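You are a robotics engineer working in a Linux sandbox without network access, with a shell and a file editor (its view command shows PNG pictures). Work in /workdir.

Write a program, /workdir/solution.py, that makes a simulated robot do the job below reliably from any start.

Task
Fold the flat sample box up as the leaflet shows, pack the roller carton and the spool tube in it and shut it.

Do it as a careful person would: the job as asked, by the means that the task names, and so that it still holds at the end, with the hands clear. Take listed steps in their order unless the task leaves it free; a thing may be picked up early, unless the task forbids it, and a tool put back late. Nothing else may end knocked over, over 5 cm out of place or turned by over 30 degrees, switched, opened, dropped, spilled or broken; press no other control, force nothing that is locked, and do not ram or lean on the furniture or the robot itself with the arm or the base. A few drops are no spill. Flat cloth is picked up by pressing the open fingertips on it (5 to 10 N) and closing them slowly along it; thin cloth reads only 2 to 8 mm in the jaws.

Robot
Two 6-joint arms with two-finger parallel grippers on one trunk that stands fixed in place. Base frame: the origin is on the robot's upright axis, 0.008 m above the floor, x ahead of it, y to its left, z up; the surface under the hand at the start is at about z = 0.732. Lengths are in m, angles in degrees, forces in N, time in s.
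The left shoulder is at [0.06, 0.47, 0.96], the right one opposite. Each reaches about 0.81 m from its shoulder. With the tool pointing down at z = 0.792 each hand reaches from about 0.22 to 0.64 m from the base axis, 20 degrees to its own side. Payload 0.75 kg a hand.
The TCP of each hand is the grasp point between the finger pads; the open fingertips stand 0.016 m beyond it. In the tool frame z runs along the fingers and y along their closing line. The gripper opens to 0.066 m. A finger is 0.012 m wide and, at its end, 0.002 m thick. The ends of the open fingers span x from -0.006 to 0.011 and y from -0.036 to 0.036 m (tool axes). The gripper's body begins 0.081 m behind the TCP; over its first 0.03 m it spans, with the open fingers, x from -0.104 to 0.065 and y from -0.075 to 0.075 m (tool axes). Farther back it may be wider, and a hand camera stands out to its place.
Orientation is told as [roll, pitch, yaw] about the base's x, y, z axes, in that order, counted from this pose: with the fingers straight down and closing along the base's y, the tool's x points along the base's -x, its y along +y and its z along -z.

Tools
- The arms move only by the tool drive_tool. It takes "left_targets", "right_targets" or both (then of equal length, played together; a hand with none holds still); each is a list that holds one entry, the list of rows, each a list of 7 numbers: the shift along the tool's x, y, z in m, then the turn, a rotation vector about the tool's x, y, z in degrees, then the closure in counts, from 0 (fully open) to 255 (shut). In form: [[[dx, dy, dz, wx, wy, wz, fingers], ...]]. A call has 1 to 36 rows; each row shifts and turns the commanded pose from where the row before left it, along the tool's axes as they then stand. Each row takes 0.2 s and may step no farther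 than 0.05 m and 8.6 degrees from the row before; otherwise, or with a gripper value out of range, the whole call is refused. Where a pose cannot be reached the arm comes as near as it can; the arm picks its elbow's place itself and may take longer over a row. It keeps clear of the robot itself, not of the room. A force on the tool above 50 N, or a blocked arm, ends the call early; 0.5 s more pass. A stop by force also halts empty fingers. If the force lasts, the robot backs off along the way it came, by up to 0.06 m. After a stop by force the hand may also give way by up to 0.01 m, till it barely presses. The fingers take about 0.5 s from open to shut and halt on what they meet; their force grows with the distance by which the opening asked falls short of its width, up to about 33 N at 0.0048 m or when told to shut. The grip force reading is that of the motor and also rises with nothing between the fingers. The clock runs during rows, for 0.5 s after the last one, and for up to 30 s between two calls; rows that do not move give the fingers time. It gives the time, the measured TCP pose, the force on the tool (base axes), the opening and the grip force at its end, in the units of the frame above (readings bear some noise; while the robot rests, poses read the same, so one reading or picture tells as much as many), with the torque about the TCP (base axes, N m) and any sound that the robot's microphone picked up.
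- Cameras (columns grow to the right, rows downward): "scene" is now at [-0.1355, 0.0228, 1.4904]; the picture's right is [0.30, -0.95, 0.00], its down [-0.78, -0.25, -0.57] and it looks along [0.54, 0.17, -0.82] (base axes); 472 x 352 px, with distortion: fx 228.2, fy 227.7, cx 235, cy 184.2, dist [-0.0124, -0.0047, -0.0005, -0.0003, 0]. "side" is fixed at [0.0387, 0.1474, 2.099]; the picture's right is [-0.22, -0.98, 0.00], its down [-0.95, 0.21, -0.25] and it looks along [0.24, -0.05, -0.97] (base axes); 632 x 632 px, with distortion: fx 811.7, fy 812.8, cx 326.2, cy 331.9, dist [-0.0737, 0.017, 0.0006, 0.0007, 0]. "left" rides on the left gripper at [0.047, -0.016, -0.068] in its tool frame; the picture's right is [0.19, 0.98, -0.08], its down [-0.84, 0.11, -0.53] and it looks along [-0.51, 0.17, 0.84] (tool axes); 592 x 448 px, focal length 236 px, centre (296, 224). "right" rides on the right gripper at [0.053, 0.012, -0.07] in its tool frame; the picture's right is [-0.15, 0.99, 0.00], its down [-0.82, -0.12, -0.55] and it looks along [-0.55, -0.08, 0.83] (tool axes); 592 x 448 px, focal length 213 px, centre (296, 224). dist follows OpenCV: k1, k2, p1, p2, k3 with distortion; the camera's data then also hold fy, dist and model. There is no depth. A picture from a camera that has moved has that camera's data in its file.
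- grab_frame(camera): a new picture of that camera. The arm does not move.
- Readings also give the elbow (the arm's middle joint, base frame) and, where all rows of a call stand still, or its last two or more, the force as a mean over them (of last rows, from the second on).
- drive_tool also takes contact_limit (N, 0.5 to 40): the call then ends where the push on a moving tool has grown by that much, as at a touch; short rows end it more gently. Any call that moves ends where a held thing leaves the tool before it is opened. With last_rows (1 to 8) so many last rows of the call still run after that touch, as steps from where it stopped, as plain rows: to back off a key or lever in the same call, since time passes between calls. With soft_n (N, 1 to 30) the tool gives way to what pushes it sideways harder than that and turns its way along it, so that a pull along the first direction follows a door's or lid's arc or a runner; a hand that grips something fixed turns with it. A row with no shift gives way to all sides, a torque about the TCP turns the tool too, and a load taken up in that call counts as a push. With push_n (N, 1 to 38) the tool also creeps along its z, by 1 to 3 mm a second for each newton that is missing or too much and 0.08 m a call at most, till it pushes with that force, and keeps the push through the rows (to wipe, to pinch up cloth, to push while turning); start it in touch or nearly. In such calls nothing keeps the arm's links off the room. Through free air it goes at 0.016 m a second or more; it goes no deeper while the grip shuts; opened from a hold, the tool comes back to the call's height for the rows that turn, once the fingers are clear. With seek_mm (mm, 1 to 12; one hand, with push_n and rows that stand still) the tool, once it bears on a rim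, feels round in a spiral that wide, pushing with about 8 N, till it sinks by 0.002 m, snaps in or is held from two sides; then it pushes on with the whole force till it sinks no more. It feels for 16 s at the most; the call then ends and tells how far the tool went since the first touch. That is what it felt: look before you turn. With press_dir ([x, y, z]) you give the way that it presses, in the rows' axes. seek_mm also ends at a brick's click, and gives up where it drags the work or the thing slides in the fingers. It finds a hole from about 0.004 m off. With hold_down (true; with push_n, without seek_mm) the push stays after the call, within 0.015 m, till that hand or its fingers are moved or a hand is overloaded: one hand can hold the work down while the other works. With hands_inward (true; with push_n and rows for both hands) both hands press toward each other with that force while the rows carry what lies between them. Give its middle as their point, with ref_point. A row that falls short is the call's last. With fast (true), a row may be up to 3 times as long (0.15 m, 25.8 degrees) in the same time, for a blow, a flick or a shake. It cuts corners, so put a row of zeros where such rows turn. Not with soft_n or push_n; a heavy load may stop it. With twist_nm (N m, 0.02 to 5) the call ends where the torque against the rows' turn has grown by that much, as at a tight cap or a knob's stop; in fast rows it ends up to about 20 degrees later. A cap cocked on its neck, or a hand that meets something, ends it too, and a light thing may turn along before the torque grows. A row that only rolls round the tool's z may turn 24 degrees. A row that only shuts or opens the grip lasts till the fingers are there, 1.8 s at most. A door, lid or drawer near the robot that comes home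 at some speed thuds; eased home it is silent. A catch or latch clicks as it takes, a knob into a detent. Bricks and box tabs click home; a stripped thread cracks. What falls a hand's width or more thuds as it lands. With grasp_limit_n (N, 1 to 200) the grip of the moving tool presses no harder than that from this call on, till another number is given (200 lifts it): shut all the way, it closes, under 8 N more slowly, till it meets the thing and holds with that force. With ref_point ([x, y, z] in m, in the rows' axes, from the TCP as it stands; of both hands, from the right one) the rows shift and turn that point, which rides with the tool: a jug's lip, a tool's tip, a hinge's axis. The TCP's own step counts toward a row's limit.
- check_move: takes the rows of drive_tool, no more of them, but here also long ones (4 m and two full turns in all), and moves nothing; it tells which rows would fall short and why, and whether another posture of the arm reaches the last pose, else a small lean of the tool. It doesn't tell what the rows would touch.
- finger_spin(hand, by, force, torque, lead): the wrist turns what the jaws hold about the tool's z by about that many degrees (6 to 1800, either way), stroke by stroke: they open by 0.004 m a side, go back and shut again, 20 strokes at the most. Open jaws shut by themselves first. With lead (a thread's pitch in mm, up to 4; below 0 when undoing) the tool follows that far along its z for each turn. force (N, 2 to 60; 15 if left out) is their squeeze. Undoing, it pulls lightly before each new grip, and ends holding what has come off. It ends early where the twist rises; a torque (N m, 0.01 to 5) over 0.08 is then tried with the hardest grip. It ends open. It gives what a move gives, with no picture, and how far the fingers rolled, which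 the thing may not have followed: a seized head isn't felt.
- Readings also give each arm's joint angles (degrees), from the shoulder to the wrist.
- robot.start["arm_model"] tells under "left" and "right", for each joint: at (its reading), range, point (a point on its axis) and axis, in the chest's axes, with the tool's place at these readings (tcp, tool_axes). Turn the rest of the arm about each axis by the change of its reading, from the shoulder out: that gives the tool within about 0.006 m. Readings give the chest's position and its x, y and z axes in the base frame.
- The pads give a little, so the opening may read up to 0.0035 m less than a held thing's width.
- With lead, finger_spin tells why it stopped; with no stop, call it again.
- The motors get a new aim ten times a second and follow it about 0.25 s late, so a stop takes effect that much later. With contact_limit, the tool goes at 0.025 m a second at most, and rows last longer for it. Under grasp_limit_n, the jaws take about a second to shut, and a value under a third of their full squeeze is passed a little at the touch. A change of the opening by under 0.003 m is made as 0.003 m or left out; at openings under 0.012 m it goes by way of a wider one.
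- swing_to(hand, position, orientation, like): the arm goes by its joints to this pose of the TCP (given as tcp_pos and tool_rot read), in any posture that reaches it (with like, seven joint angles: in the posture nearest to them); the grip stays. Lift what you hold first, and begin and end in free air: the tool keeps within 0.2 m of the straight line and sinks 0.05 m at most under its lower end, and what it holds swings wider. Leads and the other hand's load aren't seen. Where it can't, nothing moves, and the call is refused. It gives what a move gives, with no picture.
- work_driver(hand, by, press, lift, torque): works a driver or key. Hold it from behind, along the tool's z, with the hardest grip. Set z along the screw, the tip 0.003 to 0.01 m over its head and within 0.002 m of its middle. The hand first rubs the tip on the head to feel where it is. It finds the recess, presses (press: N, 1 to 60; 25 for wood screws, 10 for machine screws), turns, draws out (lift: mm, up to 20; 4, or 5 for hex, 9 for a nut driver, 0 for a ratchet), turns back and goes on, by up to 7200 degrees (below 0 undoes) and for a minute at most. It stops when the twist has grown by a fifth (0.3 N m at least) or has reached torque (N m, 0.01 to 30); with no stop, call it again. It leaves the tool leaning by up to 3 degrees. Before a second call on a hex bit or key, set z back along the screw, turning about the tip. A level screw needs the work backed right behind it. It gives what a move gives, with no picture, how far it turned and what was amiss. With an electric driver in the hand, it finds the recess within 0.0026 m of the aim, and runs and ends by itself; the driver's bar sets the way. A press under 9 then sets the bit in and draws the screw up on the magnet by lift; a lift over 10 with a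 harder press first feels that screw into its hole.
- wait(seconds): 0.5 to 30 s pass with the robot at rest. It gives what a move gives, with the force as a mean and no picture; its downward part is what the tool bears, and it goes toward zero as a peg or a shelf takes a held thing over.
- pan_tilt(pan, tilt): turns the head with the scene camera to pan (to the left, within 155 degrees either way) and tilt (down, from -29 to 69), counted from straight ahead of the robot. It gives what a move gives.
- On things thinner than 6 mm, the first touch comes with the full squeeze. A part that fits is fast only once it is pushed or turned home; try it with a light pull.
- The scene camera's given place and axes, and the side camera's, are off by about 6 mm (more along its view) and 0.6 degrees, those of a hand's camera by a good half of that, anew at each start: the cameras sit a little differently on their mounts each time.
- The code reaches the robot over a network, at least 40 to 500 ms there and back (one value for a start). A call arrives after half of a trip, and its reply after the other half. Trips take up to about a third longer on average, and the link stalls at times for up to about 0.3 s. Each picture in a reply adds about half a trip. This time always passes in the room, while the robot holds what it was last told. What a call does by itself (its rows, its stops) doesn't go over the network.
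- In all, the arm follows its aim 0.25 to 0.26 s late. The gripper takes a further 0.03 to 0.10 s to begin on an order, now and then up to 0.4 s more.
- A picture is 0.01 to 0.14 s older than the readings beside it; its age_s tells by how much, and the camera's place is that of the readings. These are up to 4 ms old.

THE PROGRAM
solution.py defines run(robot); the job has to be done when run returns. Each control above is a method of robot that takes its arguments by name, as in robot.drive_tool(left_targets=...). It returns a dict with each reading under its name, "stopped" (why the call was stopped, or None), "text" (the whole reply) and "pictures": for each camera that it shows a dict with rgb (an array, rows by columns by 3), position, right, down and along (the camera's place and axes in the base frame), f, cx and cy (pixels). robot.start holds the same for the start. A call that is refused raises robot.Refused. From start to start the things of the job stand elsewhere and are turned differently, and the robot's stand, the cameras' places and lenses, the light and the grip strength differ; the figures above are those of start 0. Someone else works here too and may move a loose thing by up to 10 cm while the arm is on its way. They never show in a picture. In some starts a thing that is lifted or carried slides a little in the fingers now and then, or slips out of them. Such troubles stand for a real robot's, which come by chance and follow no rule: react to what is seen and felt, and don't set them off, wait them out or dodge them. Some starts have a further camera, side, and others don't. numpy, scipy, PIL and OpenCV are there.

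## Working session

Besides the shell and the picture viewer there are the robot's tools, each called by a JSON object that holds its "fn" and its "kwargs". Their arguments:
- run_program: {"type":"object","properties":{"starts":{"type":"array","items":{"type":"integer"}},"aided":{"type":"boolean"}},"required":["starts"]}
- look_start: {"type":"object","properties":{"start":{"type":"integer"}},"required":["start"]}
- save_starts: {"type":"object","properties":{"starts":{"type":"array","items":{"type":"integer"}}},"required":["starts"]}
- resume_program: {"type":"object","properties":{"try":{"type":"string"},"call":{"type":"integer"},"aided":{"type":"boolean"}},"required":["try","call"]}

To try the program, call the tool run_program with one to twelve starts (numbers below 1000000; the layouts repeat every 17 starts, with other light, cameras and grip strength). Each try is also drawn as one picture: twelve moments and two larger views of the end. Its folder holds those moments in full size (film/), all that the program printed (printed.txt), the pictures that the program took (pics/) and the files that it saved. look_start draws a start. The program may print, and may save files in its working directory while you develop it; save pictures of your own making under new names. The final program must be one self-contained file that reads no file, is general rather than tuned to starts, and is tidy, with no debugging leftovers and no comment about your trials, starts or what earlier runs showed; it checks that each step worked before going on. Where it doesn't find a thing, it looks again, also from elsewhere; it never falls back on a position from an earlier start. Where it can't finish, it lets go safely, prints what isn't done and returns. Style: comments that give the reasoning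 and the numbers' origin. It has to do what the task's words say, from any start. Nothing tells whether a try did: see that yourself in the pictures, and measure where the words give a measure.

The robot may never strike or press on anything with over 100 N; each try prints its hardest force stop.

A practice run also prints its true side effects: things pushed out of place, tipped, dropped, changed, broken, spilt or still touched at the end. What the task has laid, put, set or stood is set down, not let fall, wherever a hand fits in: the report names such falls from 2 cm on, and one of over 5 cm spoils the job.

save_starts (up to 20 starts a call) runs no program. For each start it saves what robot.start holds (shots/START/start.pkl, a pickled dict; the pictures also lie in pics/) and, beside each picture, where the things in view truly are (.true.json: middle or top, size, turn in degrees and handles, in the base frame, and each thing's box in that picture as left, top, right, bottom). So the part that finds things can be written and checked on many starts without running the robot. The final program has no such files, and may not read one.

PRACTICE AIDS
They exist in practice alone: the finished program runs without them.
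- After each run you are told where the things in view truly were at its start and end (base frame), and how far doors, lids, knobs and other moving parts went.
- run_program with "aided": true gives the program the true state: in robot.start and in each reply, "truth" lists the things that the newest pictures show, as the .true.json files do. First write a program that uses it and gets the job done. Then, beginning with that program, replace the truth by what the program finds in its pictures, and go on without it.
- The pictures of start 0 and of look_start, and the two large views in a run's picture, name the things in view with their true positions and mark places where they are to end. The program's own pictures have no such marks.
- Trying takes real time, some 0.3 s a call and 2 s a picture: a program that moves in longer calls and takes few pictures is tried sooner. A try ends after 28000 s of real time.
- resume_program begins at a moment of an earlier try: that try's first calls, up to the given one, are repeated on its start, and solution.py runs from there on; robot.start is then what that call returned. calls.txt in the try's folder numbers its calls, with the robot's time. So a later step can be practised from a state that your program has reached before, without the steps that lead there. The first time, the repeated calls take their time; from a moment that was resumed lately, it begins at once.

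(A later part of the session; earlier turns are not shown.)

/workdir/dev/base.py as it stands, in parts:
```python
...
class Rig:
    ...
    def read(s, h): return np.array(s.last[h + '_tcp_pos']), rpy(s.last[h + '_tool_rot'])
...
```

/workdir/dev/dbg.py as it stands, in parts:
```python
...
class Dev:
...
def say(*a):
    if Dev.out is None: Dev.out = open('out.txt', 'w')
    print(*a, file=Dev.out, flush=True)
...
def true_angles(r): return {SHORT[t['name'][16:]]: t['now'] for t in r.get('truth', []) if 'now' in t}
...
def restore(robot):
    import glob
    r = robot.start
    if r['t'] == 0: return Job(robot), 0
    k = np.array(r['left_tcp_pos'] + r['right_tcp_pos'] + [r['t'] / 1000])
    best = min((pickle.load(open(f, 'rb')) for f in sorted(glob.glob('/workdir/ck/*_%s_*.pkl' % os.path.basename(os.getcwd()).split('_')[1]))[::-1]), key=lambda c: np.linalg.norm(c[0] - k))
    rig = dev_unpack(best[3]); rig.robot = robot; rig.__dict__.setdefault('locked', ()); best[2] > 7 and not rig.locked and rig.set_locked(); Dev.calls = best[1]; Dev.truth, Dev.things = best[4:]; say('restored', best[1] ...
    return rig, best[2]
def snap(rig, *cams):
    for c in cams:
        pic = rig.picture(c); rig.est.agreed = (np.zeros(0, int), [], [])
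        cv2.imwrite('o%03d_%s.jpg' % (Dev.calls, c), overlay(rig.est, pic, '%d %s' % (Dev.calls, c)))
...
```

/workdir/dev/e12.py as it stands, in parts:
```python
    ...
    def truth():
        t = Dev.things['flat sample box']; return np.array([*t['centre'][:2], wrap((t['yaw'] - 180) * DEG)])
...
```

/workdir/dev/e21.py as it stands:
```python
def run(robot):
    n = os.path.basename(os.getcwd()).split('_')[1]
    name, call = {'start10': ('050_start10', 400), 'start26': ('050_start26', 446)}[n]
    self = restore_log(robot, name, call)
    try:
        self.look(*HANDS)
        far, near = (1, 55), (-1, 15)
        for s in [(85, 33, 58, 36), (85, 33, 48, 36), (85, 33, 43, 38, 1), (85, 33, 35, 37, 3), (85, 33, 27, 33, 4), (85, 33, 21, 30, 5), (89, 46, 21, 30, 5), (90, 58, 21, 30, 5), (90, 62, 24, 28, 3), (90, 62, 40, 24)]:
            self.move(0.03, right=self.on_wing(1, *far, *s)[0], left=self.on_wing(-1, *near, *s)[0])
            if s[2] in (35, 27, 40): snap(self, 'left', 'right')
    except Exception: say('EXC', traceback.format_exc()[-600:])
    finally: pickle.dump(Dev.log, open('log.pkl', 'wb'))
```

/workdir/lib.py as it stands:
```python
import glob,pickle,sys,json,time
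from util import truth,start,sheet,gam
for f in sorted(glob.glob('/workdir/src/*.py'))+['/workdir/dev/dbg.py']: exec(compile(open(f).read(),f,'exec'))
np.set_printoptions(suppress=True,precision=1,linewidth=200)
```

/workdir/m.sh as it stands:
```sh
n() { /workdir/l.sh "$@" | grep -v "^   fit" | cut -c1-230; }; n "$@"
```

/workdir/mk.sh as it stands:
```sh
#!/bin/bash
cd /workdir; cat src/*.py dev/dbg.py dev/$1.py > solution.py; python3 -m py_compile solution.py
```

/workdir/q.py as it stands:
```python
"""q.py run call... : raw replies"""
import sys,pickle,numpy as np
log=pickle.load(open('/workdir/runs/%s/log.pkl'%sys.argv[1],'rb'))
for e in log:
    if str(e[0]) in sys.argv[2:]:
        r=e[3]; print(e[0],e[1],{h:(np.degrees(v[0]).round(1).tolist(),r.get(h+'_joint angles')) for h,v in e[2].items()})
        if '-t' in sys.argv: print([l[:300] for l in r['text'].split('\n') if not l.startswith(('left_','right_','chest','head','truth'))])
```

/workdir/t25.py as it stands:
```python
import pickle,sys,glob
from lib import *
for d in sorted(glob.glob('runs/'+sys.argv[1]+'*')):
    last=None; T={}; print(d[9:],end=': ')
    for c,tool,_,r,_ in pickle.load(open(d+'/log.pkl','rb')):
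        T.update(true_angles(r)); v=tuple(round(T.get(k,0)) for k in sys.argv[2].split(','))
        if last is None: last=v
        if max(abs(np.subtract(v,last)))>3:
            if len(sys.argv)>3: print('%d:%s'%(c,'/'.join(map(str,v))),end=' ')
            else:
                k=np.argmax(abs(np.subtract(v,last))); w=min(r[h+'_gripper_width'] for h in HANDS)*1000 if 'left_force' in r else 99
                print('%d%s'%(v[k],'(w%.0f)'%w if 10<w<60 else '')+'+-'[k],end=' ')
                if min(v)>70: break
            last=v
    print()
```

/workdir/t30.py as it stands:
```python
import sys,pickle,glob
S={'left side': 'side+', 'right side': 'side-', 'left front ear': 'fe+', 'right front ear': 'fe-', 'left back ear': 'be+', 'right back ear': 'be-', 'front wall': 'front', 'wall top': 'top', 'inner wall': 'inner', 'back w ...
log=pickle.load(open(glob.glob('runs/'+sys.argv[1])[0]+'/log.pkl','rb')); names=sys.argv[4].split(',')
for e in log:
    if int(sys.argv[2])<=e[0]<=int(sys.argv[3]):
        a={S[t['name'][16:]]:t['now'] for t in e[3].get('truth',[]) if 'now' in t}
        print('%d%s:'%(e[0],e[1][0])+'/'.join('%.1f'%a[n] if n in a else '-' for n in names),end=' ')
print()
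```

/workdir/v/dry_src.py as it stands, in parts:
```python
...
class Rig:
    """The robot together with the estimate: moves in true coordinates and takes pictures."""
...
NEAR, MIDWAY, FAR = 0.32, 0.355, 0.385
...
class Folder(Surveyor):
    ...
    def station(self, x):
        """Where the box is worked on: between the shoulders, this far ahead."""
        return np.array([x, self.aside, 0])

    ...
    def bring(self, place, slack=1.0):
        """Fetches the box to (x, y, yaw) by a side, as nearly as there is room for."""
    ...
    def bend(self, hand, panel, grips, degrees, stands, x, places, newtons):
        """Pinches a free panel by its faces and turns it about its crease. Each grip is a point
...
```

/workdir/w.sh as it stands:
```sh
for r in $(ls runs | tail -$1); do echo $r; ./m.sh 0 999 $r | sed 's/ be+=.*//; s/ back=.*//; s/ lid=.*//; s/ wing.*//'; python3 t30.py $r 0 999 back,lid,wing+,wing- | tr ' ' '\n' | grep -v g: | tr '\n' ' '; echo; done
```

{"fn": "resume_program", "kwargs": {"try": "050_start10", "call": 400, "aided": true}}

```text
start 10: the program ran to its end; ended at 1117 s after 18 calls; force stops 0; side effects: sample box lid is still touched; sample box left dust is still touched; picture: runs/054_start10/film.png
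truly, at the start (base frame, m): flat sample box middle [0.424, -0.06, 0.74], turned 171.0 degrees; roller carton middle [0.443, 0.253, 0.748], turned 38.0 degrees; flat sample box inside top [0.424, -0.062, 0.741], turned 171.0 degrees; spool tube middle [0.319, 0.177, 0.749], turned 81.0 degrees; flat sample box right side middle [0.314, -0.043, 0.74], turned to 0.0 degrees (shut 90.0, open 0.0); flat sample box right back ear middle [0.3, -0.14, 0.74], turned to 0.0 degrees (shut 90.0, open 0.0); flat sample box right front ear middle [0.33, 0.056, 0.74], turned to -0.0 degrees (shut 90.0, open 0.0); flat sample box back wall middle [0.409, -0.157, 0.74], turned to -0.0 degrees (shut 90.0, open 0.0); flat sample box right lid wing middle [0.295, -0.237, 0.74], turned to 0.0 degrees (shut 90.0, open 0.0); flat sample box front wall middle [0.439, 0.037, 0.74], turned to -0.0 degrees (shut 90.0, open 0.0); flat sample box wall top middle [0.443, 0.064, 0.74], turned to -0.0 degrees (shut 90.0, open 0.0); flat sample box lid middle [0.395, -0.249, 0.74], turned to 0.0 degrees (shut 90.0, open 0.0); flat sample box inner wall middle [0.447, 0.091, 0.74], turned to 0.0 degrees (shut 90.0, open 0.0); flat sample box left side middle [0.533, -0.077, 0.74], turned to 0.0 degrees (shut 90.0, open 0.0); flat sample box left back ear middle [0.518, -0.173, 0.74], turned to 0.0 degrees (shut 90.0, open 0.0); flat sample box left front ear middle [0.548, 0.022, 0.74], turned to -0.0 degrees (shut 90.0, open 0.0)
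truly, at the end (base frame, m): flat sample box middle [0.378, 0.046, 0.74], turned 157.0 degrees; roller carton middle [0.384, 0.06, 0.751], turned -25.0 degrees; flat sample box inside top [0.378, 0.045, 0.741], turned 157.0 degrees; flat sample box left lid wing middle [0.449, -0.018, 0.82], turned to 62.6 degrees (shut 90.0, open 0.0); flat sample box right lid wing middle [0.282, 0.054, 0.82], turned to 58.7 degrees (shut 90.0, open 0.0); flat sample box lid middle [0.361, 0.006, 0.83], turned to 73.9 degrees (shut 90.0, open 0.0); flat sample box left side middle [0.457, 0.012, 0.764], turned to 91.6 degrees (shut 90.0, open 0.0); flat sample box right side middle [0.299, 0.08, 0.764], turned to 91.6 degrees (shut 90.0, open 0.0); flat sample box back wall middle [0.345, -0.031, 0.762], turned to 63.7 degrees (shut 90.0, open 0.0); flat sample box lid flap middle [0.389, 0.071, 0.877], turned to 40.7 degrees (shut 90.0, open 0.0); flat sample box wall top middle [0.406, 0.112, 0.788], turned to 90.6 degrees (shut 90.0, open 0.0); flat sample box inner wall middle [0.405, 0.108, 0.764], turned to 88.6 degrees (shut 90.0, open 0.0); flat sample box front wall middle [0.408, 0.115, 0.764], turned to 89.4 degrees (shut 90.0, open 0.0); leaflet middle [0.733, -0.113, 0.871], turned -95.0 degrees
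truly, parts that move: flat sample box right side turns from 90 (shut) to 0 (open) degrees: 0 at the start, 0 to 91.7 on the way, 91.6 at the end; flat sample box right back ear turns from 90 (shut) to 0 (open) degrees: 0 at the start, 0 to 88.9 on the way, 88.7 at the end; flat sample box right front ear turns from 90 (shut) to 0 (open) degrees: -0 at the start, -0 to -0 on the way, -0 at the end; flat sample box back wall turns from 90 (shut) to 0 (open) degrees: -0 at the start, -0 to 85.8 on the way, 63.7 at the end; flat sample box right lid wing turns from 90 (shut) to 0 (open) degrees: 0 at the start, 0 to 74.2 on the way, 58.7 at the end; flat sample box front wall turns from 90 (shut) to 0 (open) degrees: -0 at the start, -0 to 89.4 on the way, 89.4 at the end; flat sample box wall top turns from 90 (shut) to 0 (open) degrees: -0 at the start, -0 to 90.6 on the way, 90.6 at the end; flat sample box lid turns from 90 (shut) to 0 (open) degrees: 0 at the start, 0 to 90 on the way, 73.9 at the end
```

```bash
cd /workdir; ./w.sh 1
```

```text
054_start10
403 L b[-90 -18 128] e[-1.4 3.0 -0.6] F[3 -4 -0] w64.0 R b[81 -18 125] e[-5.0 0.2 -0.2] F[-3 -3 1] w65.8 box [362 -5 740] -16 t0
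404 L b[-81 -19 128] e[-2.6 2.9 0.0] F[-3 3 1] w64.2 R b[76 -20 123] e[0.2 -1.9 -2.5] F[5 4 -3] w65.9 box [361 -3 740] -18 t0
405 L b[-78 -21 128] e[-4.6 -0.9 -0.3] F[1 -6 -0] w64.2 R b[73 -21 125] e[3.1 -3.6 -0.3] F[-1 -3 1] w65.9 
406 L b[-75 -23 128] e[-9.7 -2.4 -0.6] F[-9 5 2] w65.1 R b[73 -25 124] e[10.2 -6.6 -1.2] F[11 4 -2] w66.1 
409 L b[-73 -26 129] e[-14.4 -3.6 -0.4] F[-16 11 1] w66.2 R b[77 -34 125] e[21.1 -14.7 -1.1] F[16 -4 0] w66.6 box [365 -7 740] -21 t0 be-=89
412 L b[-69 -30 130] e[-16.0 -5.5 0.8] F[-22 19 1] w66.6 R b[81 -44 127] e[30.4 -22.5 -0.0] F[22 -12 2] w66.9 box [371 -9 740] -23 t0
413 L b[-58 1 107] e[-5.6 -0.1 -2.4] F[-4 -2 -1] w65.0 R b[71 -5 106] e[21.7 -9.0 0.2] F[6 -5 3] w65.9 box [384 30 740] -27 t0
414 L b[-56 12 92] e[-5.5 -2.2 2.8] F[-8 1 8] w64.6 R b[76 6 89] e[26.5 -9.6 2.0] F[6 -5 4] w65.9 
415 L b[-60 16 84] e[-5.5 -0.9 0.6] F[-5 3 4] w64.3 R b[75 10 85] e[21.5 -7.9 3.6] F[9 1 -0] w65.9 box [385 34 740] -27 t0
416 L b[-72 21 84] e[-1.1 5.1 -1.1] F[-1 2 -1] w63.8 R b[67 16 81] e[-3.5 -0.7 -2.3] F[3 4 -3] w65.9 box [378 46 740] -23 t0
403d:85.8/32.8/58.0/58.2 404d:84.4/32.4/58.9/58.2 405d:83.1/31.7/64.8/64.8 406d:79.3/35.6/63.9/69.6 409d:78.0/35.8/61.0/66.4 412d:75.1/36.0/59.1/64.6 413d:51.9/72.3/74.3/74.2 414d:48.9/87.6/68.7/68.6 415d:48.8/90.0/66.8/66.5 416d:63.3/74.4/62.9/58.7  
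```

```bash
cd /workdir; python3 - <<'EOF'
import re
s=open('/workdir/dev/e21.py').read()
s=re.sub(r'for s in \[.*\]:','for s in [(87, 36, 52, 27), (87, 36, 42, 27), (87, 35, 37, 26.5, 1), (87, 34, 32, 26, 2), (87, 34, 26, 27, 4), (87, 34, 19, 29, 5), (89, 46, 19, 29, 5), (90, 58, 19, 29, 5), (90, 62, 21, 28, 4), (90, 62, 38, 26)]:',s)
s=re.sub(r'if s\[2\] in.*','if s[2] in (37,): snap(self, "left", "right")',s)
open('/workdir/dev/e21.py','w').write(s)
EOF
./mk.sh e21; cat > t35.py <<'EOF'
import pickle,sys,glob
from lib import *
for d in sorted(sum([glob.glob('runs/'+a+'*') for a in sys.argv[1:]],[])):
    if 'DONE' not in open(d+'/out.txt').read()[-20:]: continue
    T={};M={}
    for c,tool,_,r,_ in pickle.load(open(d+'/log.pkl','rb')):
        T.update(true_angles(r))
        for k,v in T.items(): M[k]=max(M.get(k,0),v)
    print(d[5:],' '.join('%s=%.0f(%.0f)'%(k,T[k],M[k]) for k in ('back','lid','flap','wing+','wing-','front','top','inner')))
EOF
python3 t35.py 044 045 046 050
```

```text
044_start7 back=90(90) lid=91(91) flap=89(106) wing+=88(102) wing-=88(103) front=89(91) top=83(98) inner=96(112)
044_start9 back=90(90) lid=92(92) flap=88(106) wing+=88(100) wing-=88(107) front=90(91) top=80(98) inner=99(111)
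045_start0 back=90(90) lid=90(90) flap=90(97) wing+=88(101) wing-=88(108) front=89(91) top=88(97) inner=92(110)
045_start2 back=90(90) lid=92(92) flap=88(101) wing+=88(102) wing-=88(114) front=89(91) top=90(97) inner=90(111)
045_start3 back=90(90) lid=91(91) flap=89(106) wing+=88(102) wing-=88(108) front=89(91) top=89(98) inner=90(115)
045_start4 back=90(90) lid=91(91) flap=89(101) wing+=88(101) wing-=88(105) front=89(91) top=90(98) inner=89(112)
046_start1 back=90(90) lid=90(90) flap=90(106) wing+=88(104) wing-=88(113) front=89(91) top=90(98) inner=89(112)
046_start12 back=89(90) lid=93(93) flap=87(102) wing+=88(102) wing-=88(112) front=89(91) top=90(98) inner=89(114)
046_start16 back=90(90) lid=93(93) flap=87(107) wing+=88(102) wing-=88(111) front=89(91) top=89(97) inner=90(115)
046_start6 back=90(90) lid=91(91) flap=89(102) wing+=88(102) wing-=88(111) front=89(91) top=90(98) inner=89(110)
046_start8 back=90(90) lid=92(92) flap=88(107) wing+=88(103) wing-=88(109) front=89(91) top=90(98) inner=90(112)
050_start19 back=90(90) lid=90(90) flap=90(106) wing+=88(102) wing-=88(110) front=89(91) top=88(98) inner=91(111)
050_start24 back=90(90) lid=90(90) flap=90(112) wing+=88(102) wing-=88(110) front=89(91) top=88(98) inner=91(111)
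050_start26 back=90(90) lid=90(90) flap=90(107) wing+=88(102) wing-=88(109) front=89(91) top=88(97) inner=91(111)
050_start31 back=89(90) lid=92(92) flap=88(98) wing+=88(102) wing-=88(108) front=89(91) top=90(98) inner=90(112)
050_start5 back=90(90) lid=91(91) flap=89(107) wing+=88(101) wing-=88(109) front=89(91) top=88(98) inner=91(111)
```

{"fn": "resume_program", "kwargs": {"try": "050_start10", "call": 400, "aided": true}}

```text
start 10: the program ran to its end; ended at 1115 s after 14 calls; force stops 0; side effects: sample box lid is still touched; picture: runs/055_start10/film.png
truly, at the start (base frame, m): flat sample box middle [0.424, -0.06, 0.74], turned 171.0 degrees; roller carton middle [0.443, 0.253, 0.748], turned 38.0 degrees; flat sample box inside top [0.424, -0.062, 0.741], turned 171.0 degrees; spool tube middle [0.319, 0.177, 0.749], turned 81.0 degrees; flat sample box right side middle [0.314, -0.043, 0.74], turned to 0.0 degrees (shut 90.0, open 0.0); flat sample box right back ear middle [0.3, -0.14, 0.74], turned to 0.0 degrees (shut 90.0, open 0.0); flat sample box right front ear middle [0.33, 0.056, 0.74], turned to -0.0 degrees (shut 90.0, open 0.0); flat sample box back wall middle [0.409, -0.157, 0.74], turned to -0.0 degrees (shut 90.0, open 0.0); flat sample box right lid wing middle [0.295, -0.237, 0.74], turned to 0.0 degrees (shut 90.0, open 0.0); flat sample box front wall middle [0.439, 0.037, 0.74], turned to -0.0 degrees (shut 90.0, open 0.0); flat sample box wall top middle [0.443, 0.064, 0.74], turned to -0.0 degrees (shut 90.0, open 0.0); flat sample box lid middle [0.395, -0.249, 0.74], turned to 0.0 degrees (shut 90.0, open 0.0); flat sample box inner wall middle [0.447, 0.091, 0.74], turned to 0.0 degrees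 (shut 90.0, open 0.0); flat sample box left side middle [0.533, -0.077, 0.74], turned to 0.0 degrees (shut 90.0, open 0.0); flat sample box left back ear middle [0.518, -0.173, 0.74], turned to 0.0 degrees (shut 90.0, open 0.0); flat sample box left front ear middle [0.548, 0.022, 0.74], turned to -0.0 degrees (shut 90.0, open 0.0)
truly, at the end (base frame, m): flat sample box middle [0.371, 0.109, 0.74], turned 148.0 degrees; roller carton middle [0.379, 0.123, 0.751], turned -34.0 degrees; flat sample box inside top [0.37, 0.107, 0.741], turned 148.0 degrees; spool tube middle [0.352, 0.078, 0.752], turned -32.0 degrees; flat sample box left lid wing middle [0.417, 0.006, 0.854], turned to 54.5 degrees (shut 90.0, open 0.0); flat sample box lid middle [0.33, 0.042, 0.853], turned to 29.3 degrees (shut 90.0, open 0.0); flat sample box back wall middle [0.328, 0.039, 0.763], turned to 70.6 degrees (shut 90.0, open 0.0); flat sample box right lid wing middle [0.259, 0.104, 0.854], turned to 54.7 degrees (shut 90.0, open 0.0); flat sample box left back ear middle [0.385, 0.016, 0.764], turned to 88.1 degrees (shut 90.0, open 0.0); flat sample box left side middle [0.445, 0.063, 0.764], turned to 89.2 degrees (shut 90.0, open 0.0); flat sample box lid flap middle [0.344, 0.065, 0.934], turned to 41.0 degrees (shut 90.0, open 0.0); flat sample box right side middle [0.298, 0.154, 0.764], turned to 89.4 degrees (shut 90.0, open 0.0); flat sample box wall top middle [0.409, 0.169, 0.788], turned to 90.6 degrees (shut 90.0, open 0.0); flat sample box inner wall middle [0.407, 0.166, 0.764], turned to 88.6 degrees (shut 90.0, open 0.0); flat sample box right front ear middle [0.36, 0.199, 0.764], turned to 89.6 degrees (shut 90.0, open 0.0); flat sample box front wall middle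 [0.41, 0.172, 0.764], turned to 89.4 degrees (shut 90.0, open 0.0)
truly, parts that move: flat sample box right side turns from 90 (shut) to 0 (open) degrees: 0 at the start, 0 to 89.4 on the way, 89.4 at the end; flat sample box right back ear turns from 90 (shut) to 0 (open) degrees: 0 at the start, 0 to 88.9 on the way, 88.9 at the end; flat sample box right front ear turns from 90 (shut) to 0 (open) degrees: -0 at the start, -0 to 89.6 on the way, 89.6 at the end; flat sample box back wall turns from 90 (shut) to 0 (open) degrees: -0 at the start, -0 to 90.5 on the way, 70.6 at the end; flat sample box right lid wing turns from 90 (shut) to 0 (open) degrees: 0 at the start, 0 to 60.3 on the way, 54.7 at the end; flat sample box front wall turns from 90 (shut) to 0 (open) degrees: -0 at the start, -0 to 89.4 on the way, 89.4 at the end; flat sample box wall top turns from 90 (shut) to 0 (open) degrees: -0 at the start, -0 to 90.6 on the way, 90.6 at the end; flat sample box lid turns from 90 (shut) to 0 (open) degrees: 0 at the start, 0 to 45.5 on the way, 29.3 at the end
```

```bash
cd /workdir; ./w.sh 1
```

```text
055_start10
403 L b[-86 -14 125] e[-1.4 2.5 -0.1] F[3 -5 -0] w63.8 R b[78 -13 122] e[-4.3 0.1 -0.2] F[-3 -2 1] w65.8 box [362 -5 740] -16 t0
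404 L b[-76 -12 124] e[-1.5 4.6 -1.1] F[-3 4 1] w63.8 R b[69 -15 120] e[-2.5 -1.6 -2.1] F[4 3 -2] w65.9
405 L b[-70 -13 126] e[-1.0 5.2 -1.0] F[-3 3 0] w64.0 R b[65 -17 122] e[-2.3 -2.0 -1.6] F[4 4 -1] w65.9
408 L b[-62 -14 127] e[2.4 6.6 -0.6] F[-4 3 0] w64.0 R b[58 -18 122] e[-4.6 -1.0 -2.2] F[4 3 -3] w65.9 box [366 4 740] -15 t0
409 L b[-56 -16 128] e[1.9 3.6 0.7] F[-6 4 0] w64.3 R b[53 -19 123] e[-3.0 -2.3 -1.6] F[6 3 -1] w65.9 box [367 12 740] -18 t0
410 L b[-55 -19 126] e[-4.0 -0.3 -0.7] F[-2 -6 -1] w64.6 R b[54 -20 125] e[6.0 -4.1 1.3] F[3 -3 1] w65.9 box [370 14 740] -19 t0
411 L b[-41 9 113] e[9.2 8.6 3.9] F[2 -5 0] w63.8 R b[33 5 105] e[-15.0 1.4 -1.2] F[-1 -3 2] w65.9 box [353 44 740] -20 t0
412 L b[-42 18 96] e[7.6 3.6 6.7] F[1 -2 5] w63.7 R b[34 16 84] e[-14.4 0.6 -3.2] F[-1 -3 1] w65.9 box [357 66 740] -23 t0
413 L b[-44 22 88] e[7.2 5.0 4.7] F[1 -2 4] w63.7 R b[37 17 77] e[-13.7 -0.4 -4.5] F[0 0 2] w65.8 box [360 74 740] -25 t0
414 L b[-70 20 80] e[-1.7 3.8 -3.6] F[2 -4 -2] w63.8 R b[64 15 80] e[-3.7 -1.7 -2.2] F[-4 -4 1] w65.8 box [371 109 740] -32 t0
403d:89.7/32.6/58.0/58.2 404d:90.0/33.1/58.0/58.2 405d:90.4/35.2/58.1/60.2 408d:90.4/37.6/58.1/60.3 409d:90.3/36.8/58.1/59.0 410d:90.0/35.2/58.1/58.9 411d:90.5/44.2/57.5/57.6 412d:90.5/44.4/56.9/56.9 413d:90.5/45.5/54.5/54.7 414d:70.6/29.3/54.5/54.7  
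```

```bash
cd /workdir && ./m.sh 292 297 050_start24 | cut -c1-170; ./m.sh 308 311 050_start26| cut -c1-170; for r in 050_start31:263:267 050_start10:289:293 050_start5:275:279; do IFS=: read a b c <<< "$r"; ./m.sh $b $c $a| cut -c1-170; done; sed -n '/def holding_down/,/def hold_far_side/p' src/f_fold.py
```

```text
292 L b[0 50 85] e[0.2 -0.2 0.9] F[0 -0 1] w38.9
293 L b[1 15 32] e[1.2 2.2 0.9] F[-4 3 2] w38.9
294 L b[6 -2 10] e[5.9 5.2 2.3] F[-4 5 3] w38.6 R b[5 -262 89] e[1.9 -3.9 -1.3] F[2 -2 1] w2.0 box [407 -5 744] -2 t5 back=10 flap=-5 lid=9
295 L b[5 -4 2] e[5.2 3.5 0.1] F[1 -2 21] w38.9 box [406 -6 737] -2 t0 back=14 flap=-10 lid=17
296 L b[5 -4 2] e[5.1 3.7 0.0] F[-2 2 6] w38.9 R b[6 -34 195] e[2.8 -5.5 -4.2] F[2 2 1] w2.0  back=68 be+=88 be-=88 flap=-15 inner=106 lid=44 top=72 {'stopped': 'stopped 
MISHAP 296 stopped in row 30 (left hand): the force on the tool passed its limit at 50 N (the readings are from after the stop); the commanded pose is now the me @ raise_
297 L b[7 34 66] e[2.1 -1.7 5.3] F[3 -3 -3] w63.0 box [409 25 737] -3 t0 back=52 flap=-8 lid=51
308 L b[4 -5 10] e[4.2 1.8 2.9] F[-3 4 4] w38.9 R b[6 -263 89] e[2.8 -4.3 -1.7] F[3 -1 -1] w1.9 box [408 -7 750] -1 t5 back=10 flap=-4 lid=9
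309 L b[4 -7 3] e[3.6 0.5 0.3] F[3 -5 19] w38.9 box [407 -9 743] -1 t0 back=14 flap=-9 lid=16
310 L b[3 -6 2] e[2.8 1.1 -0.0] F[0 1 4] w39.2 R b[5 -44 193] e[1.3 -15.8 -6.3] F[4 5 4] w2.2  back=58 be+=86 be-=86 flap=-18 inner=106 lid=53 top=73 {'stopped': 'stopped
MISHAP 310 stopped in row 30 (left hand): the force on the tool passed its limit at 50 N (the readings are from after the stop); the commanded pose is now the me @ raise_
311 L b[3 31 67] e[1.0 -2.4 6.4] F[2 -4 -2] w63.2
263 L b[5 -3 10] e[4.9 3.9 2.8] F[-3 5 4] w38.6 R b[5 -263 90] e[2.0 -4.6 -0.3] F[4 -2 -1] w2.0 box [413 -10 743] -1 t6 back=10 flap=-5 lid=9
264 L b[3 -5 2] e[2.8 2.2 -0.5] F[2 -4 17] w39.0 box [410 -12 736] -1 t0 back=15 flap=-10 lid=16
265 L b[2 -4 2] e[2.5 2.8 -0.5] F[-1 1 22] w38.6 R b[4 -30 202] e[0.8 -2.0 3.2] F[-6 -10 -7] w2.0  back=85 be+=89 be-=89 flap=-13 inner=99 lid=23 top=80
266 wa t633
267 L b[3 -5 2] e[2.7 2.6 -0.5] F[0 1 24] w38.6 R b[2 -183 174] e[-1.0 -0.8 -0.8] F[4 3 -2] w2.0  back=44 be+=85 be-=85 flap=-3 lid=17
289 L b[4 -4 9] e[4.4 2.8 1.7] F[-3 5 3] w38.9 R b[5 -262 89] e[1.2 -3.3 -1.8] F[2 -2 0] w1.8 box [412 -30 745] -5 t4 back=11 flap=-5 lid=10
290 L b[1 -7 2] e[0.8 -0.1 -0.5] F[4 -4 19] w38.9 box [408 -32 740] -4 t0 flap=-10 lid=18
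291 L b[-0 -6 2] e[-0.1 0.7 -0.3] F[1 0 22] w38.7 R b[1 -29 201] e[-2.8 -0.9 2.2] F[-6 -10 -8] w1.9  back=90 be+=90 be-=90 inner=94 top=85
292 wa t767
293 L b[0 -7 2] e[0.2 0.5 -0.2] F[1 2 20] w38.7 R b[2 -183 174] e[-1.3 -1.0 -1.4] F[4 2 -0] w1.8  back=46 be+=86 be-=86 flap=-2 lid=15
275 L b[-10 -3 10] e[5.1 4.1 2.0] F[-4 4 4] w38.6 R b[-16 -261 88] e[0.8 -1.7 -2.4] F[-1 -2 0] w1.9 box [399 34 740] -10 t5 back=10 flap=-4 lid=9
276 L b[-11 -6 2] e[3.6 1.2 -0.3] F[2 -4 21] w38.9 box [397 31 734] -10 t0 back=14 flap=-9 lid=15
277 L b[-11 -5 2] e[3.7 2.0 -0.3] F[-0 1 23] w38.6 R b[-18 -26 201] e[-1.0 2.7 0.9] F[-4 -10 -8] w1.9  back=84 be+=89 be-=89 flap=-14 inner=104 lid=25 top=74
278 wa t660
279 L b[-11 -5 2] e[3.8 2.0 -0.3] F[1 -0 22] w38.6 R b[-18 -179 174] e[-1.3 3.3 -2.0] F[0 3 -0] w1.9  back=39 be+=84 be-=84 flap=-4
    def holding_down(self, hand, places, work, x=0):
        """How to stand both open fingertips on the flat card, at one of these places along it,
        clear of the other hand's work. Gives a function for that pose."""
        def pose(y, yaw, lean):
            return on_panel(self.est.frames()["bottom"], (x, y, 1.5 + 5 * abs(math.sin(lean * DEG))),
                            rz(yaw * DEG) @ ry(lean * DEG) @ DOWN, 0.04)
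        flat = [n for n in NAMES if all(frames[n][0][2, 2] > 0.98 for _, frames in work)]
        work = [work[0], work[len(work) // 2], work[-1]]
        _, *hold = self.choose(
            "hold the box down", itertools.product([hand], places, range(0, 360, 15), (0, -15, 15, -25, 25, -35, 35)),
            lambda _, *hold: [(pose(*hold), frames) for _, frames in work], flat, [p for p, _ in work],
            lambda _, y, yaw, lean: abs(lean) / 300 + places.index(y) / 10)
        return functools.partial(pose, *hold)

    def bend(self, hand, panel, grips, degrees, stands, x, places, newtons):
        """Pinches a free panel by its faces and turns it about its crease. Each grip is a point
        of the flat blank (mm) and the heading in which the fingers come to it. To gain room,
        the hand may also move a crease below: a stand gives its first and last angle."""
        def shape(stand, share):
            spans = {**stand, panel: (None, degrees)}
            return self.shape(**{c: b + (1 - share) * ((a or self.est.angle(c)) - b) for c, (a, b) in spans.items()})

        def pose(flip, grip, frames, opening=SHUT):
            """A light pull along the lid keeps that straight."""
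            return on_panel(frames[panel], (*grip[:2], 0), aimed(rz(grip[2] * DEG) @ EX, flip * EZ),
                            opening).but(push=-4 * hangs_on(panel, "lid") * frames["lid"][0][:, 1])

        def astride(flip, grip, stand, back):
            axes = pose(flip, grip, shape(stand, 0)).axes
            return Pose(pose(flip, grip, self.shape()).tip - back * axes[:, 2], axes, 0.03)

        def path(_, flip, grip, stand):
            shapes = [shape(stand, share) for share in np.linspace(0, 1, 6)]
            return [(astride(flip, grip, stand, 0.04), self.shape())] + [(pose(flip, grip, s, CARD), s) for s in shapes]

        def dislike(_, flip, grip, stand):
            return 0.18 * stands.index(stand)
        options, holder = list(itertools.product([hand], FLIPS, grips, stands)), other(hand)
        way = self.arrange("bend the " + panel, x, options, path, (panel,), dislike)
        if self.aim(holder).push.any():
            bearable = self.risk(hand, path(*way), (panel,)) + dislike(*way) + 0.35
            if self.safest(options, path, (panel,), [self.aim(holder)], dislike, bearable)[0] is None:
                self.withdraw(holder, 0.07)
        if not self.aim(holder).push.any():
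            down = self.holding_down(holder, places, path(*way))
            self.take_turn(holder)
            self.travel(holder, down().back(0.06))
            self.look(holder)
            self.bear_down(holder, down(), newtons)
        _, *hold, stand = self.choose("bend the " + panel, options, path, (panel,), [self.aim(holder)], dislike)
        self.travel(hand, astride(*hold, stand, 0.04))
        self.look(hand)
        self.move(0.05, **{hand: astride(*hold, stand, 0)})
        self.pinch(hand, pose(*hold, shape(stand, 0)).but())
        self.move(0.06, **{hand: [pose(*hold, shape(stand, share)) for share in np.linspace(0, 1, 13)[1:]]})
        # A crease that is bent back comes forward again by 12 degrees at most.
        eased = {c: (b, a or np.clip(self.est.angle(c), KEEPS * b, b + 12)) for c, (a, b) in stand.items()}
        eased[panel] = (degrees, max(KEEPS * degrees + 3, self.est.angle(panel)))
        for crease, (_, rest) in eased.items():
            if "side" not in crease:
                self.est.expect(crease, rest - 2, 8 if crease == panel else 5)
        self.call("wait", seconds=6)
        self.move(0.06, **{hand: [pose(*hold, self.shape(**{c: a + k * (b - a) for c, (a, b) in eased.items()}))
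                                  for k in np.linspace(0.2, 1, 5)]})
        self.withdraw(hand, opening=0.024)
        self.inspect(hand, 0.6 * PANELS[panel][1][1] / MM)
        self.require(**{panel: KEEPS * degrees - 18})

    def fold_ears(self, end):
        hand, way, places = ("left", 1, (-190, -220)) if end == "front" else ("right", -1, (150, 140))
        self.bring(self.station(MIDWAY), 3)
        for s, tag in SIDES:
            grips = [(s * 116, way * 105, (s > 0) * 180 + s * way * slant) for slant in (-10, 0, 15, 30)]
            stands = [{}, {"side" + tag: (85, 85)}, {"side" + tag: (95, 88)}]
            if self.est.angle(end + " ear" + tag) < KEEPS * OVERBEND - 18:
                self.bend(hand, end + " ear" + tag, grips, OVERBEND, stands, MIDWAY, places, 12)
        self.withdraw(other(hand))

    def hold_far_side(self, options, work, touched, dislike, last, tip=(0, 0)):
```

```bash
cd /workdir && python3 q.py 050_start24 296 -t | cut -c1-900 | head -20; grep -E "^(29[4-7]) " runs/050_start24/calls.txt | cut -c1-200; python3 - <<'EOF'
import pickle
from lib import *
for run,cs in (('050_start24',(295,296)),('050_start26',(309,310)),('045_start4',(314,315)),('050_start31',(264,265)),('050_start10',(290,291))):
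    for e in pickle.load(open('runs/%s/log.pkl'%run,'rb')):
        if e[0] in cs:
            r=e[3]; print(run,e[0],r['t'],r['left_tcp_pos'],r['left_tool_rot'],r['left_force'],r['left_torque'],{k:round(v) for k,v in true_angles(r).items() if 'side' in k or k in('back','lid')})
EOF
```

```text
296 drive_tool {'left': ([-46.7, 63.9, 67.3, -42.2, 35.8, -99.7], [46.1, 50.9, 0.0, 77.0, 42.8, 36.4, 101.5]), 'right': ([52.6, 59.3, 20.2, -1.5, 101.2, 51.2], [51.5, 49.4, 0.0, 33.2, -1.5, 101.4, 51.3])}
['t: 696.4', "left joints allow a turn about the tool's z of: [270.0, -70.0]", "right joints allow a turn about the tool's z of: [120.0, -220.0]", 'stops so far: 1, the hardest at 50 N', 'stopped in row 30 (left hand): the force on the tool passed its limit at 50 N (the readings are from after the stop); the commanded pose is now the measured one']
294 687.5 s drive_tool
295 689.1 s drive_tool
296 696.4 s drive_tool
297 699.4 s drive_tool
050_start24 295 689.1 [0.4046, -0.0042, 0.7513] [0.2, 33.2, 87.5] [1.2, -2.3, 21.3] [-0.22, 0.31, 0.15] {'side+': 89, 'side-': 89, 'back': 14, 'lid': 17}
050_start24 296 696.4 [0.4046, -0.0039, 0.7513] [0.5, 33.0, 87.2] [-1.4, 2.0, 6.3] [0.08, 0.05, 0.0] {'back': 68, 'side+': 88, 'side-': 88, 'lid': 44}
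050_start26 309 778.1 [0.4081, -0.0105, 0.758] [1.7, 33.9, 91.3] [2.9, -4.8, 18.8] [-0.16, 0.4, 0.09] {'side+': 89, 'side-': 89, 'back': 14, 'lid': 16}
050_start26 310 785.1 [0.4073, -0.0099, 0.7577] [1.6, 33.6, 91.2] [0.2, 0.9, 4.3] [0.0, 0.15, -0.05] {'back': 58, 'side+': 88, 'side-': 88, 'lid': 53}
045_start4 314 747.0 [0.4301, -0.0001, 0.7526] [-1.6, 35.6, 85.0] [1.1, -3.6, 22.8] [-0.24, 0.29, 0.25] {'side+': 89, 'side-': 89, 'back': 14, 'lid': 16}
045_start4 315 752.4 [0.4295, 0.0005, 0.7529] [-1.8, 35.3, 84.6] [0.3, -0.1, 3.3] [-0.02, 0.12, -0.03] {'side+': 88, 'side-': 88, 'back': 42, 'lid': 47}
050_start31 264 605.5 [0.4137, -0.008, 0.7515] [-0.5, 34.8, 89.5] [2.5, -3.9, 17.4] [-0.21, 0.16, 0.31] {'side-': 89, 'side+': 89, 'back': 15, 'lid': 16}
050_start31 265 612.2 [0.4134, -0.0074, 0.7515] [-0.7, 34.6, 89.0] [-0.6, 1.2, 22.2] [-0.1, 0.21, 0.06] {'back': 85, 'side-': 89, 'side+': 89, 'lid': 23}
050_start10 290 739.5 [0.4166, -0.0313, 0.7623] [0.9, 37.6, 93.9] [3.2, -4.0, 18.6] [-0.19, 0.21, 0.21] {'side-': 89, 'side+': 89, 'back': 13, 'lid': 18}
050_start10 291 746.5 [0.4156, -0.0309, 0.7626] [0.8, 37.1, 93.5] [0.7, 0.1, 22.3] [-0.1, 0.23, 0.03] {'back': 90, 'side-': 89, 'side+': 89, 'lid': 17}
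```

```bash
cd /workdir; cat > dev/e22.py <<'EOF'
def run(robot):
    self, _ = restore(robot)
    call0 = Rig.call; hold = [6]
    def call(s, tool, **k):
        if tool == 'wait':
            for _ in range(int(hold[0] // 30)): r = call0(s, 'wait', seconds=30)
        return call0(s, tool, **k)
    Rig.call = call
    try:
        self.bring(self.station(MIDWAY), 3)
        for s, tag, deg, t in ((1, '+', 130, 0), (1, '+', 130, 30), (1, '+', 130, 90), (1, '+', 130, 240), (-1, '-', 138, 0), (-1, '-', 138, 0), (-1, '-', 145, 0), (-1, '-', 138, 120)):
            hold[0] = t; way = -1
            grips = [(s * 116, way * 105, (s > 0) * 180 + s * way * slant) for slant in (-10, 0, 15, 30)]
            stands = [{}, {"side" + tag: (85, 85)}, {"side" + tag: (95, 88)}]
            n = len(Dev.log)
            self.bend("right", "back ear" + tag, grips, deg, stands, MIDWAY, (150, 140), 12)
            say('VARIANT', tag, deg, t, 'max', max(true_angles(e[3]).get('back ear' + tag, 0) for e in Dev.log[n:]), Dev.truth['back ear+'], Dev.truth['back ear-'])
    except Exception: say('EXC', traceback.format_exc()[-600:])
    finally: pickle.dump(Dev.log, open('log.pkl', 'wb'))
EOF
./mk.sh e22; python3 t25.py 050_start2[46] "back ear+,back ear-" x
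```

```text
start24: 180:130/0 182:79/0 191:76/129 193:76/84 194:76/76 296:88/88 300:80/80 323:89/89 325:85/85 435:89/88 464:85/85 521:89/89 
start26: 191:130/0 193:78/0 207:76/129 209:76/83 210:76/76 310:86/86 314:80/80 336:89/89 338:84/84 441:89/89 479:85/86 536:89/89 
```

{"fn": "resume_program", "kwargs": {"try": "050_start31", "call": 142, "aided": true}}

```text
start 31: the program ran to its end; ended at 1020 s after 114 calls; force stops 0; side effects: sample box inner is still touched; picture: runs/056_start31/film.png
truly, at the start (base frame, m): flat sample box middle [0.321, 0.046, 0.736], turned -170.0 degrees; roller carton middle [0.463, 0.329, 0.744], turned 140.0 degrees; flat sample box inside top [0.322, 0.044, 0.737], turned -170.0 degrees; spool tube middle [0.254, 0.283, 0.745], turned -157.0 degrees; flat sample box back wall middle [0.339, -0.051, 0.736], turned to -0.0 degrees (shut 90.0, open 0.0); flat sample box left side middle [0.43, 0.066, 0.736], turned to 0.0 degrees (shut 90.0, open 0.0); flat sample box left back ear middle [0.448, -0.03, 0.736], turned to 0.0 degrees (shut 90.0, open 0.0); flat sample box right side middle [0.212, 0.026, 0.736], turned to 0.0 degrees (shut 90.0, open 0.0); flat sample box front wall middle [0.303, 0.142, 0.736], turned to -0.0 degrees (shut 90.0, open 0.0); flat sample box right back ear middle [0.23, -0.07, 0.736], turned to 0.0 degrees (shut 90.0, open 0.0); flat sample box lid middle [0.356, -0.142, 0.736], turned to 0.0 degrees (shut 90.0, open 0.0); flat sample box left front ear middle [0.412, 0.164, 0.736], turned to -0.0 degrees (shut 90.0, open 0.0); flat sample box wall top middle [0.299, 0.169, 0.736], turned to -0.0 degrees (shut 90.0, open 0.0); flat sample box left lid wing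 middle [0.455, -0.127, 0.736], turned to 0.0 degrees (shut 90.0, open 0.0); flat sample box right front ear middle [0.194, 0.124, 0.736], turned to -0.0 degrees (shut 90.0, open 0.0); flat sample box inner wall middle [0.294, 0.196, 0.736], turned to 0.0 degrees (shut 90.0, open 0.0)
truly, at the end (base frame, m): flat sample box middle [0.365, -0.004, 0.736], turned 179.0 degrees; roller carton middle [0.463, 0.329, 0.744], turned 140.0 degrees; flat sample box inside top [0.365, -0.006, 0.737], turned 179.0 degrees; spool tube middle [0.254, 0.283, 0.745], turned -157.0 degrees; flat sample box inner wall middle [0.367, 0.148, 0.736], turned to 0.1 degrees (shut 90.0, open 0.0); flat sample box wall top middle [0.367, 0.121, 0.736], turned to 0.1 degrees (shut 90.0, open 0.0); flat sample box front wall middle [0.366, 0.094, 0.736], turned to -0.1 degrees (shut 90.0, open 0.0); flat sample box left front ear middle [0.459, 0.094, 0.759], turned to -0.1 degrees (shut 90.0, open 0.0); flat sample box right front ear middle [0.274, 0.097, 0.759], turned to 0.2 degrees (shut 90.0, open 0.0); flat sample box left side middle [0.457, -0.006, 0.759], turned to 75.9 degrees (shut 90.0, open 0.0); flat sample box right side middle [0.272, -0.003, 0.759], turned to 75.4 degrees (shut 90.0, open 0.0); flat sample box left back ear middle [0.431, -0.082, 0.766], turned to 76.6 degrees (shut 90.0, open 0.0); flat sample box right back ear middle [0.297, -0.077, 0.766], turned to 84.6 degrees (shut 90.0, open 0.0); flat sample box back wall middle [0.363, -0.103, 0.736], turned to -0.1 degrees (shut 90.0, open 0.0); flat sample box lid middle [0.362, -0.196, 0.736], turned to 0.1 degrees (shut 90.0, open 0.0); flat sample box left lid wing middle [0.462, -0.2, 0.736], turned to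 0.0 degrees (shut 90.0, open 0.0)
truly, parts that move: flat sample box back wall turns from 90 (shut) to 0 (open) degrees: -0 at the start, -0.7 to 2 on the way, -0.1 at the end; flat sample box left side turns from 90 (shut) to 0 (open) degrees: 0 at the start, 0 to 129.2 on the way, 75.9 at the end; flat sample box left back ear turns from 90 (shut) to 0 (open) degrees: 0 at the start, 0 to 129.3 on the way, 76.6 at the end; flat sample box right side turns from 90 (shut) to 0 (open) degrees: 0 at the start, 0 to 128.5 on the way, 75.4 at the end; flat sample box front wall turns from 90 (shut) to 0 (open) degrees: -0 at the start, -7.6 to 0.3 on the way, -0.1 at the end; flat sample box right back ear turns from 90 (shut) to 0 (open) degrees: 0 at the start, 0 to 144.4 on the way, 84.6 at the end; flat sample box lid turns from 90 (shut) to 0 (open) degrees: 0 at the start, 0 to 0.1 on the way, 0.1 at the end; flat sample box left front ear turns from 90 (shut) to 0 (open) degrees: -0 at the start, -0.1 to -0 on the way, -0.1 at the end
```

```bash
cd /workdir; grep -E "VARIANT|EXC|Stuck|Cramped" runs/$(ls runs | tail -1)/out.txt
```

```text
VARIANT + 130 0 max 129.3 75.5 0.2
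VARIANT + 130 30 max 128.6 76.2 0.2
VARIANT + 130 90 max 128.6 76.2 0.2
VARIANT + 130 240 max 129.1 76.7 0.2
VARIANT - 138 0 max 137.6 76.6 80.6
VARIANT - 138 0 max 136.7 76.6 81.1
VARIANT - 145 0 max 144.4 76.6 85.9
VARIANT - 138 120 max 137.5 76.6 84.6
```

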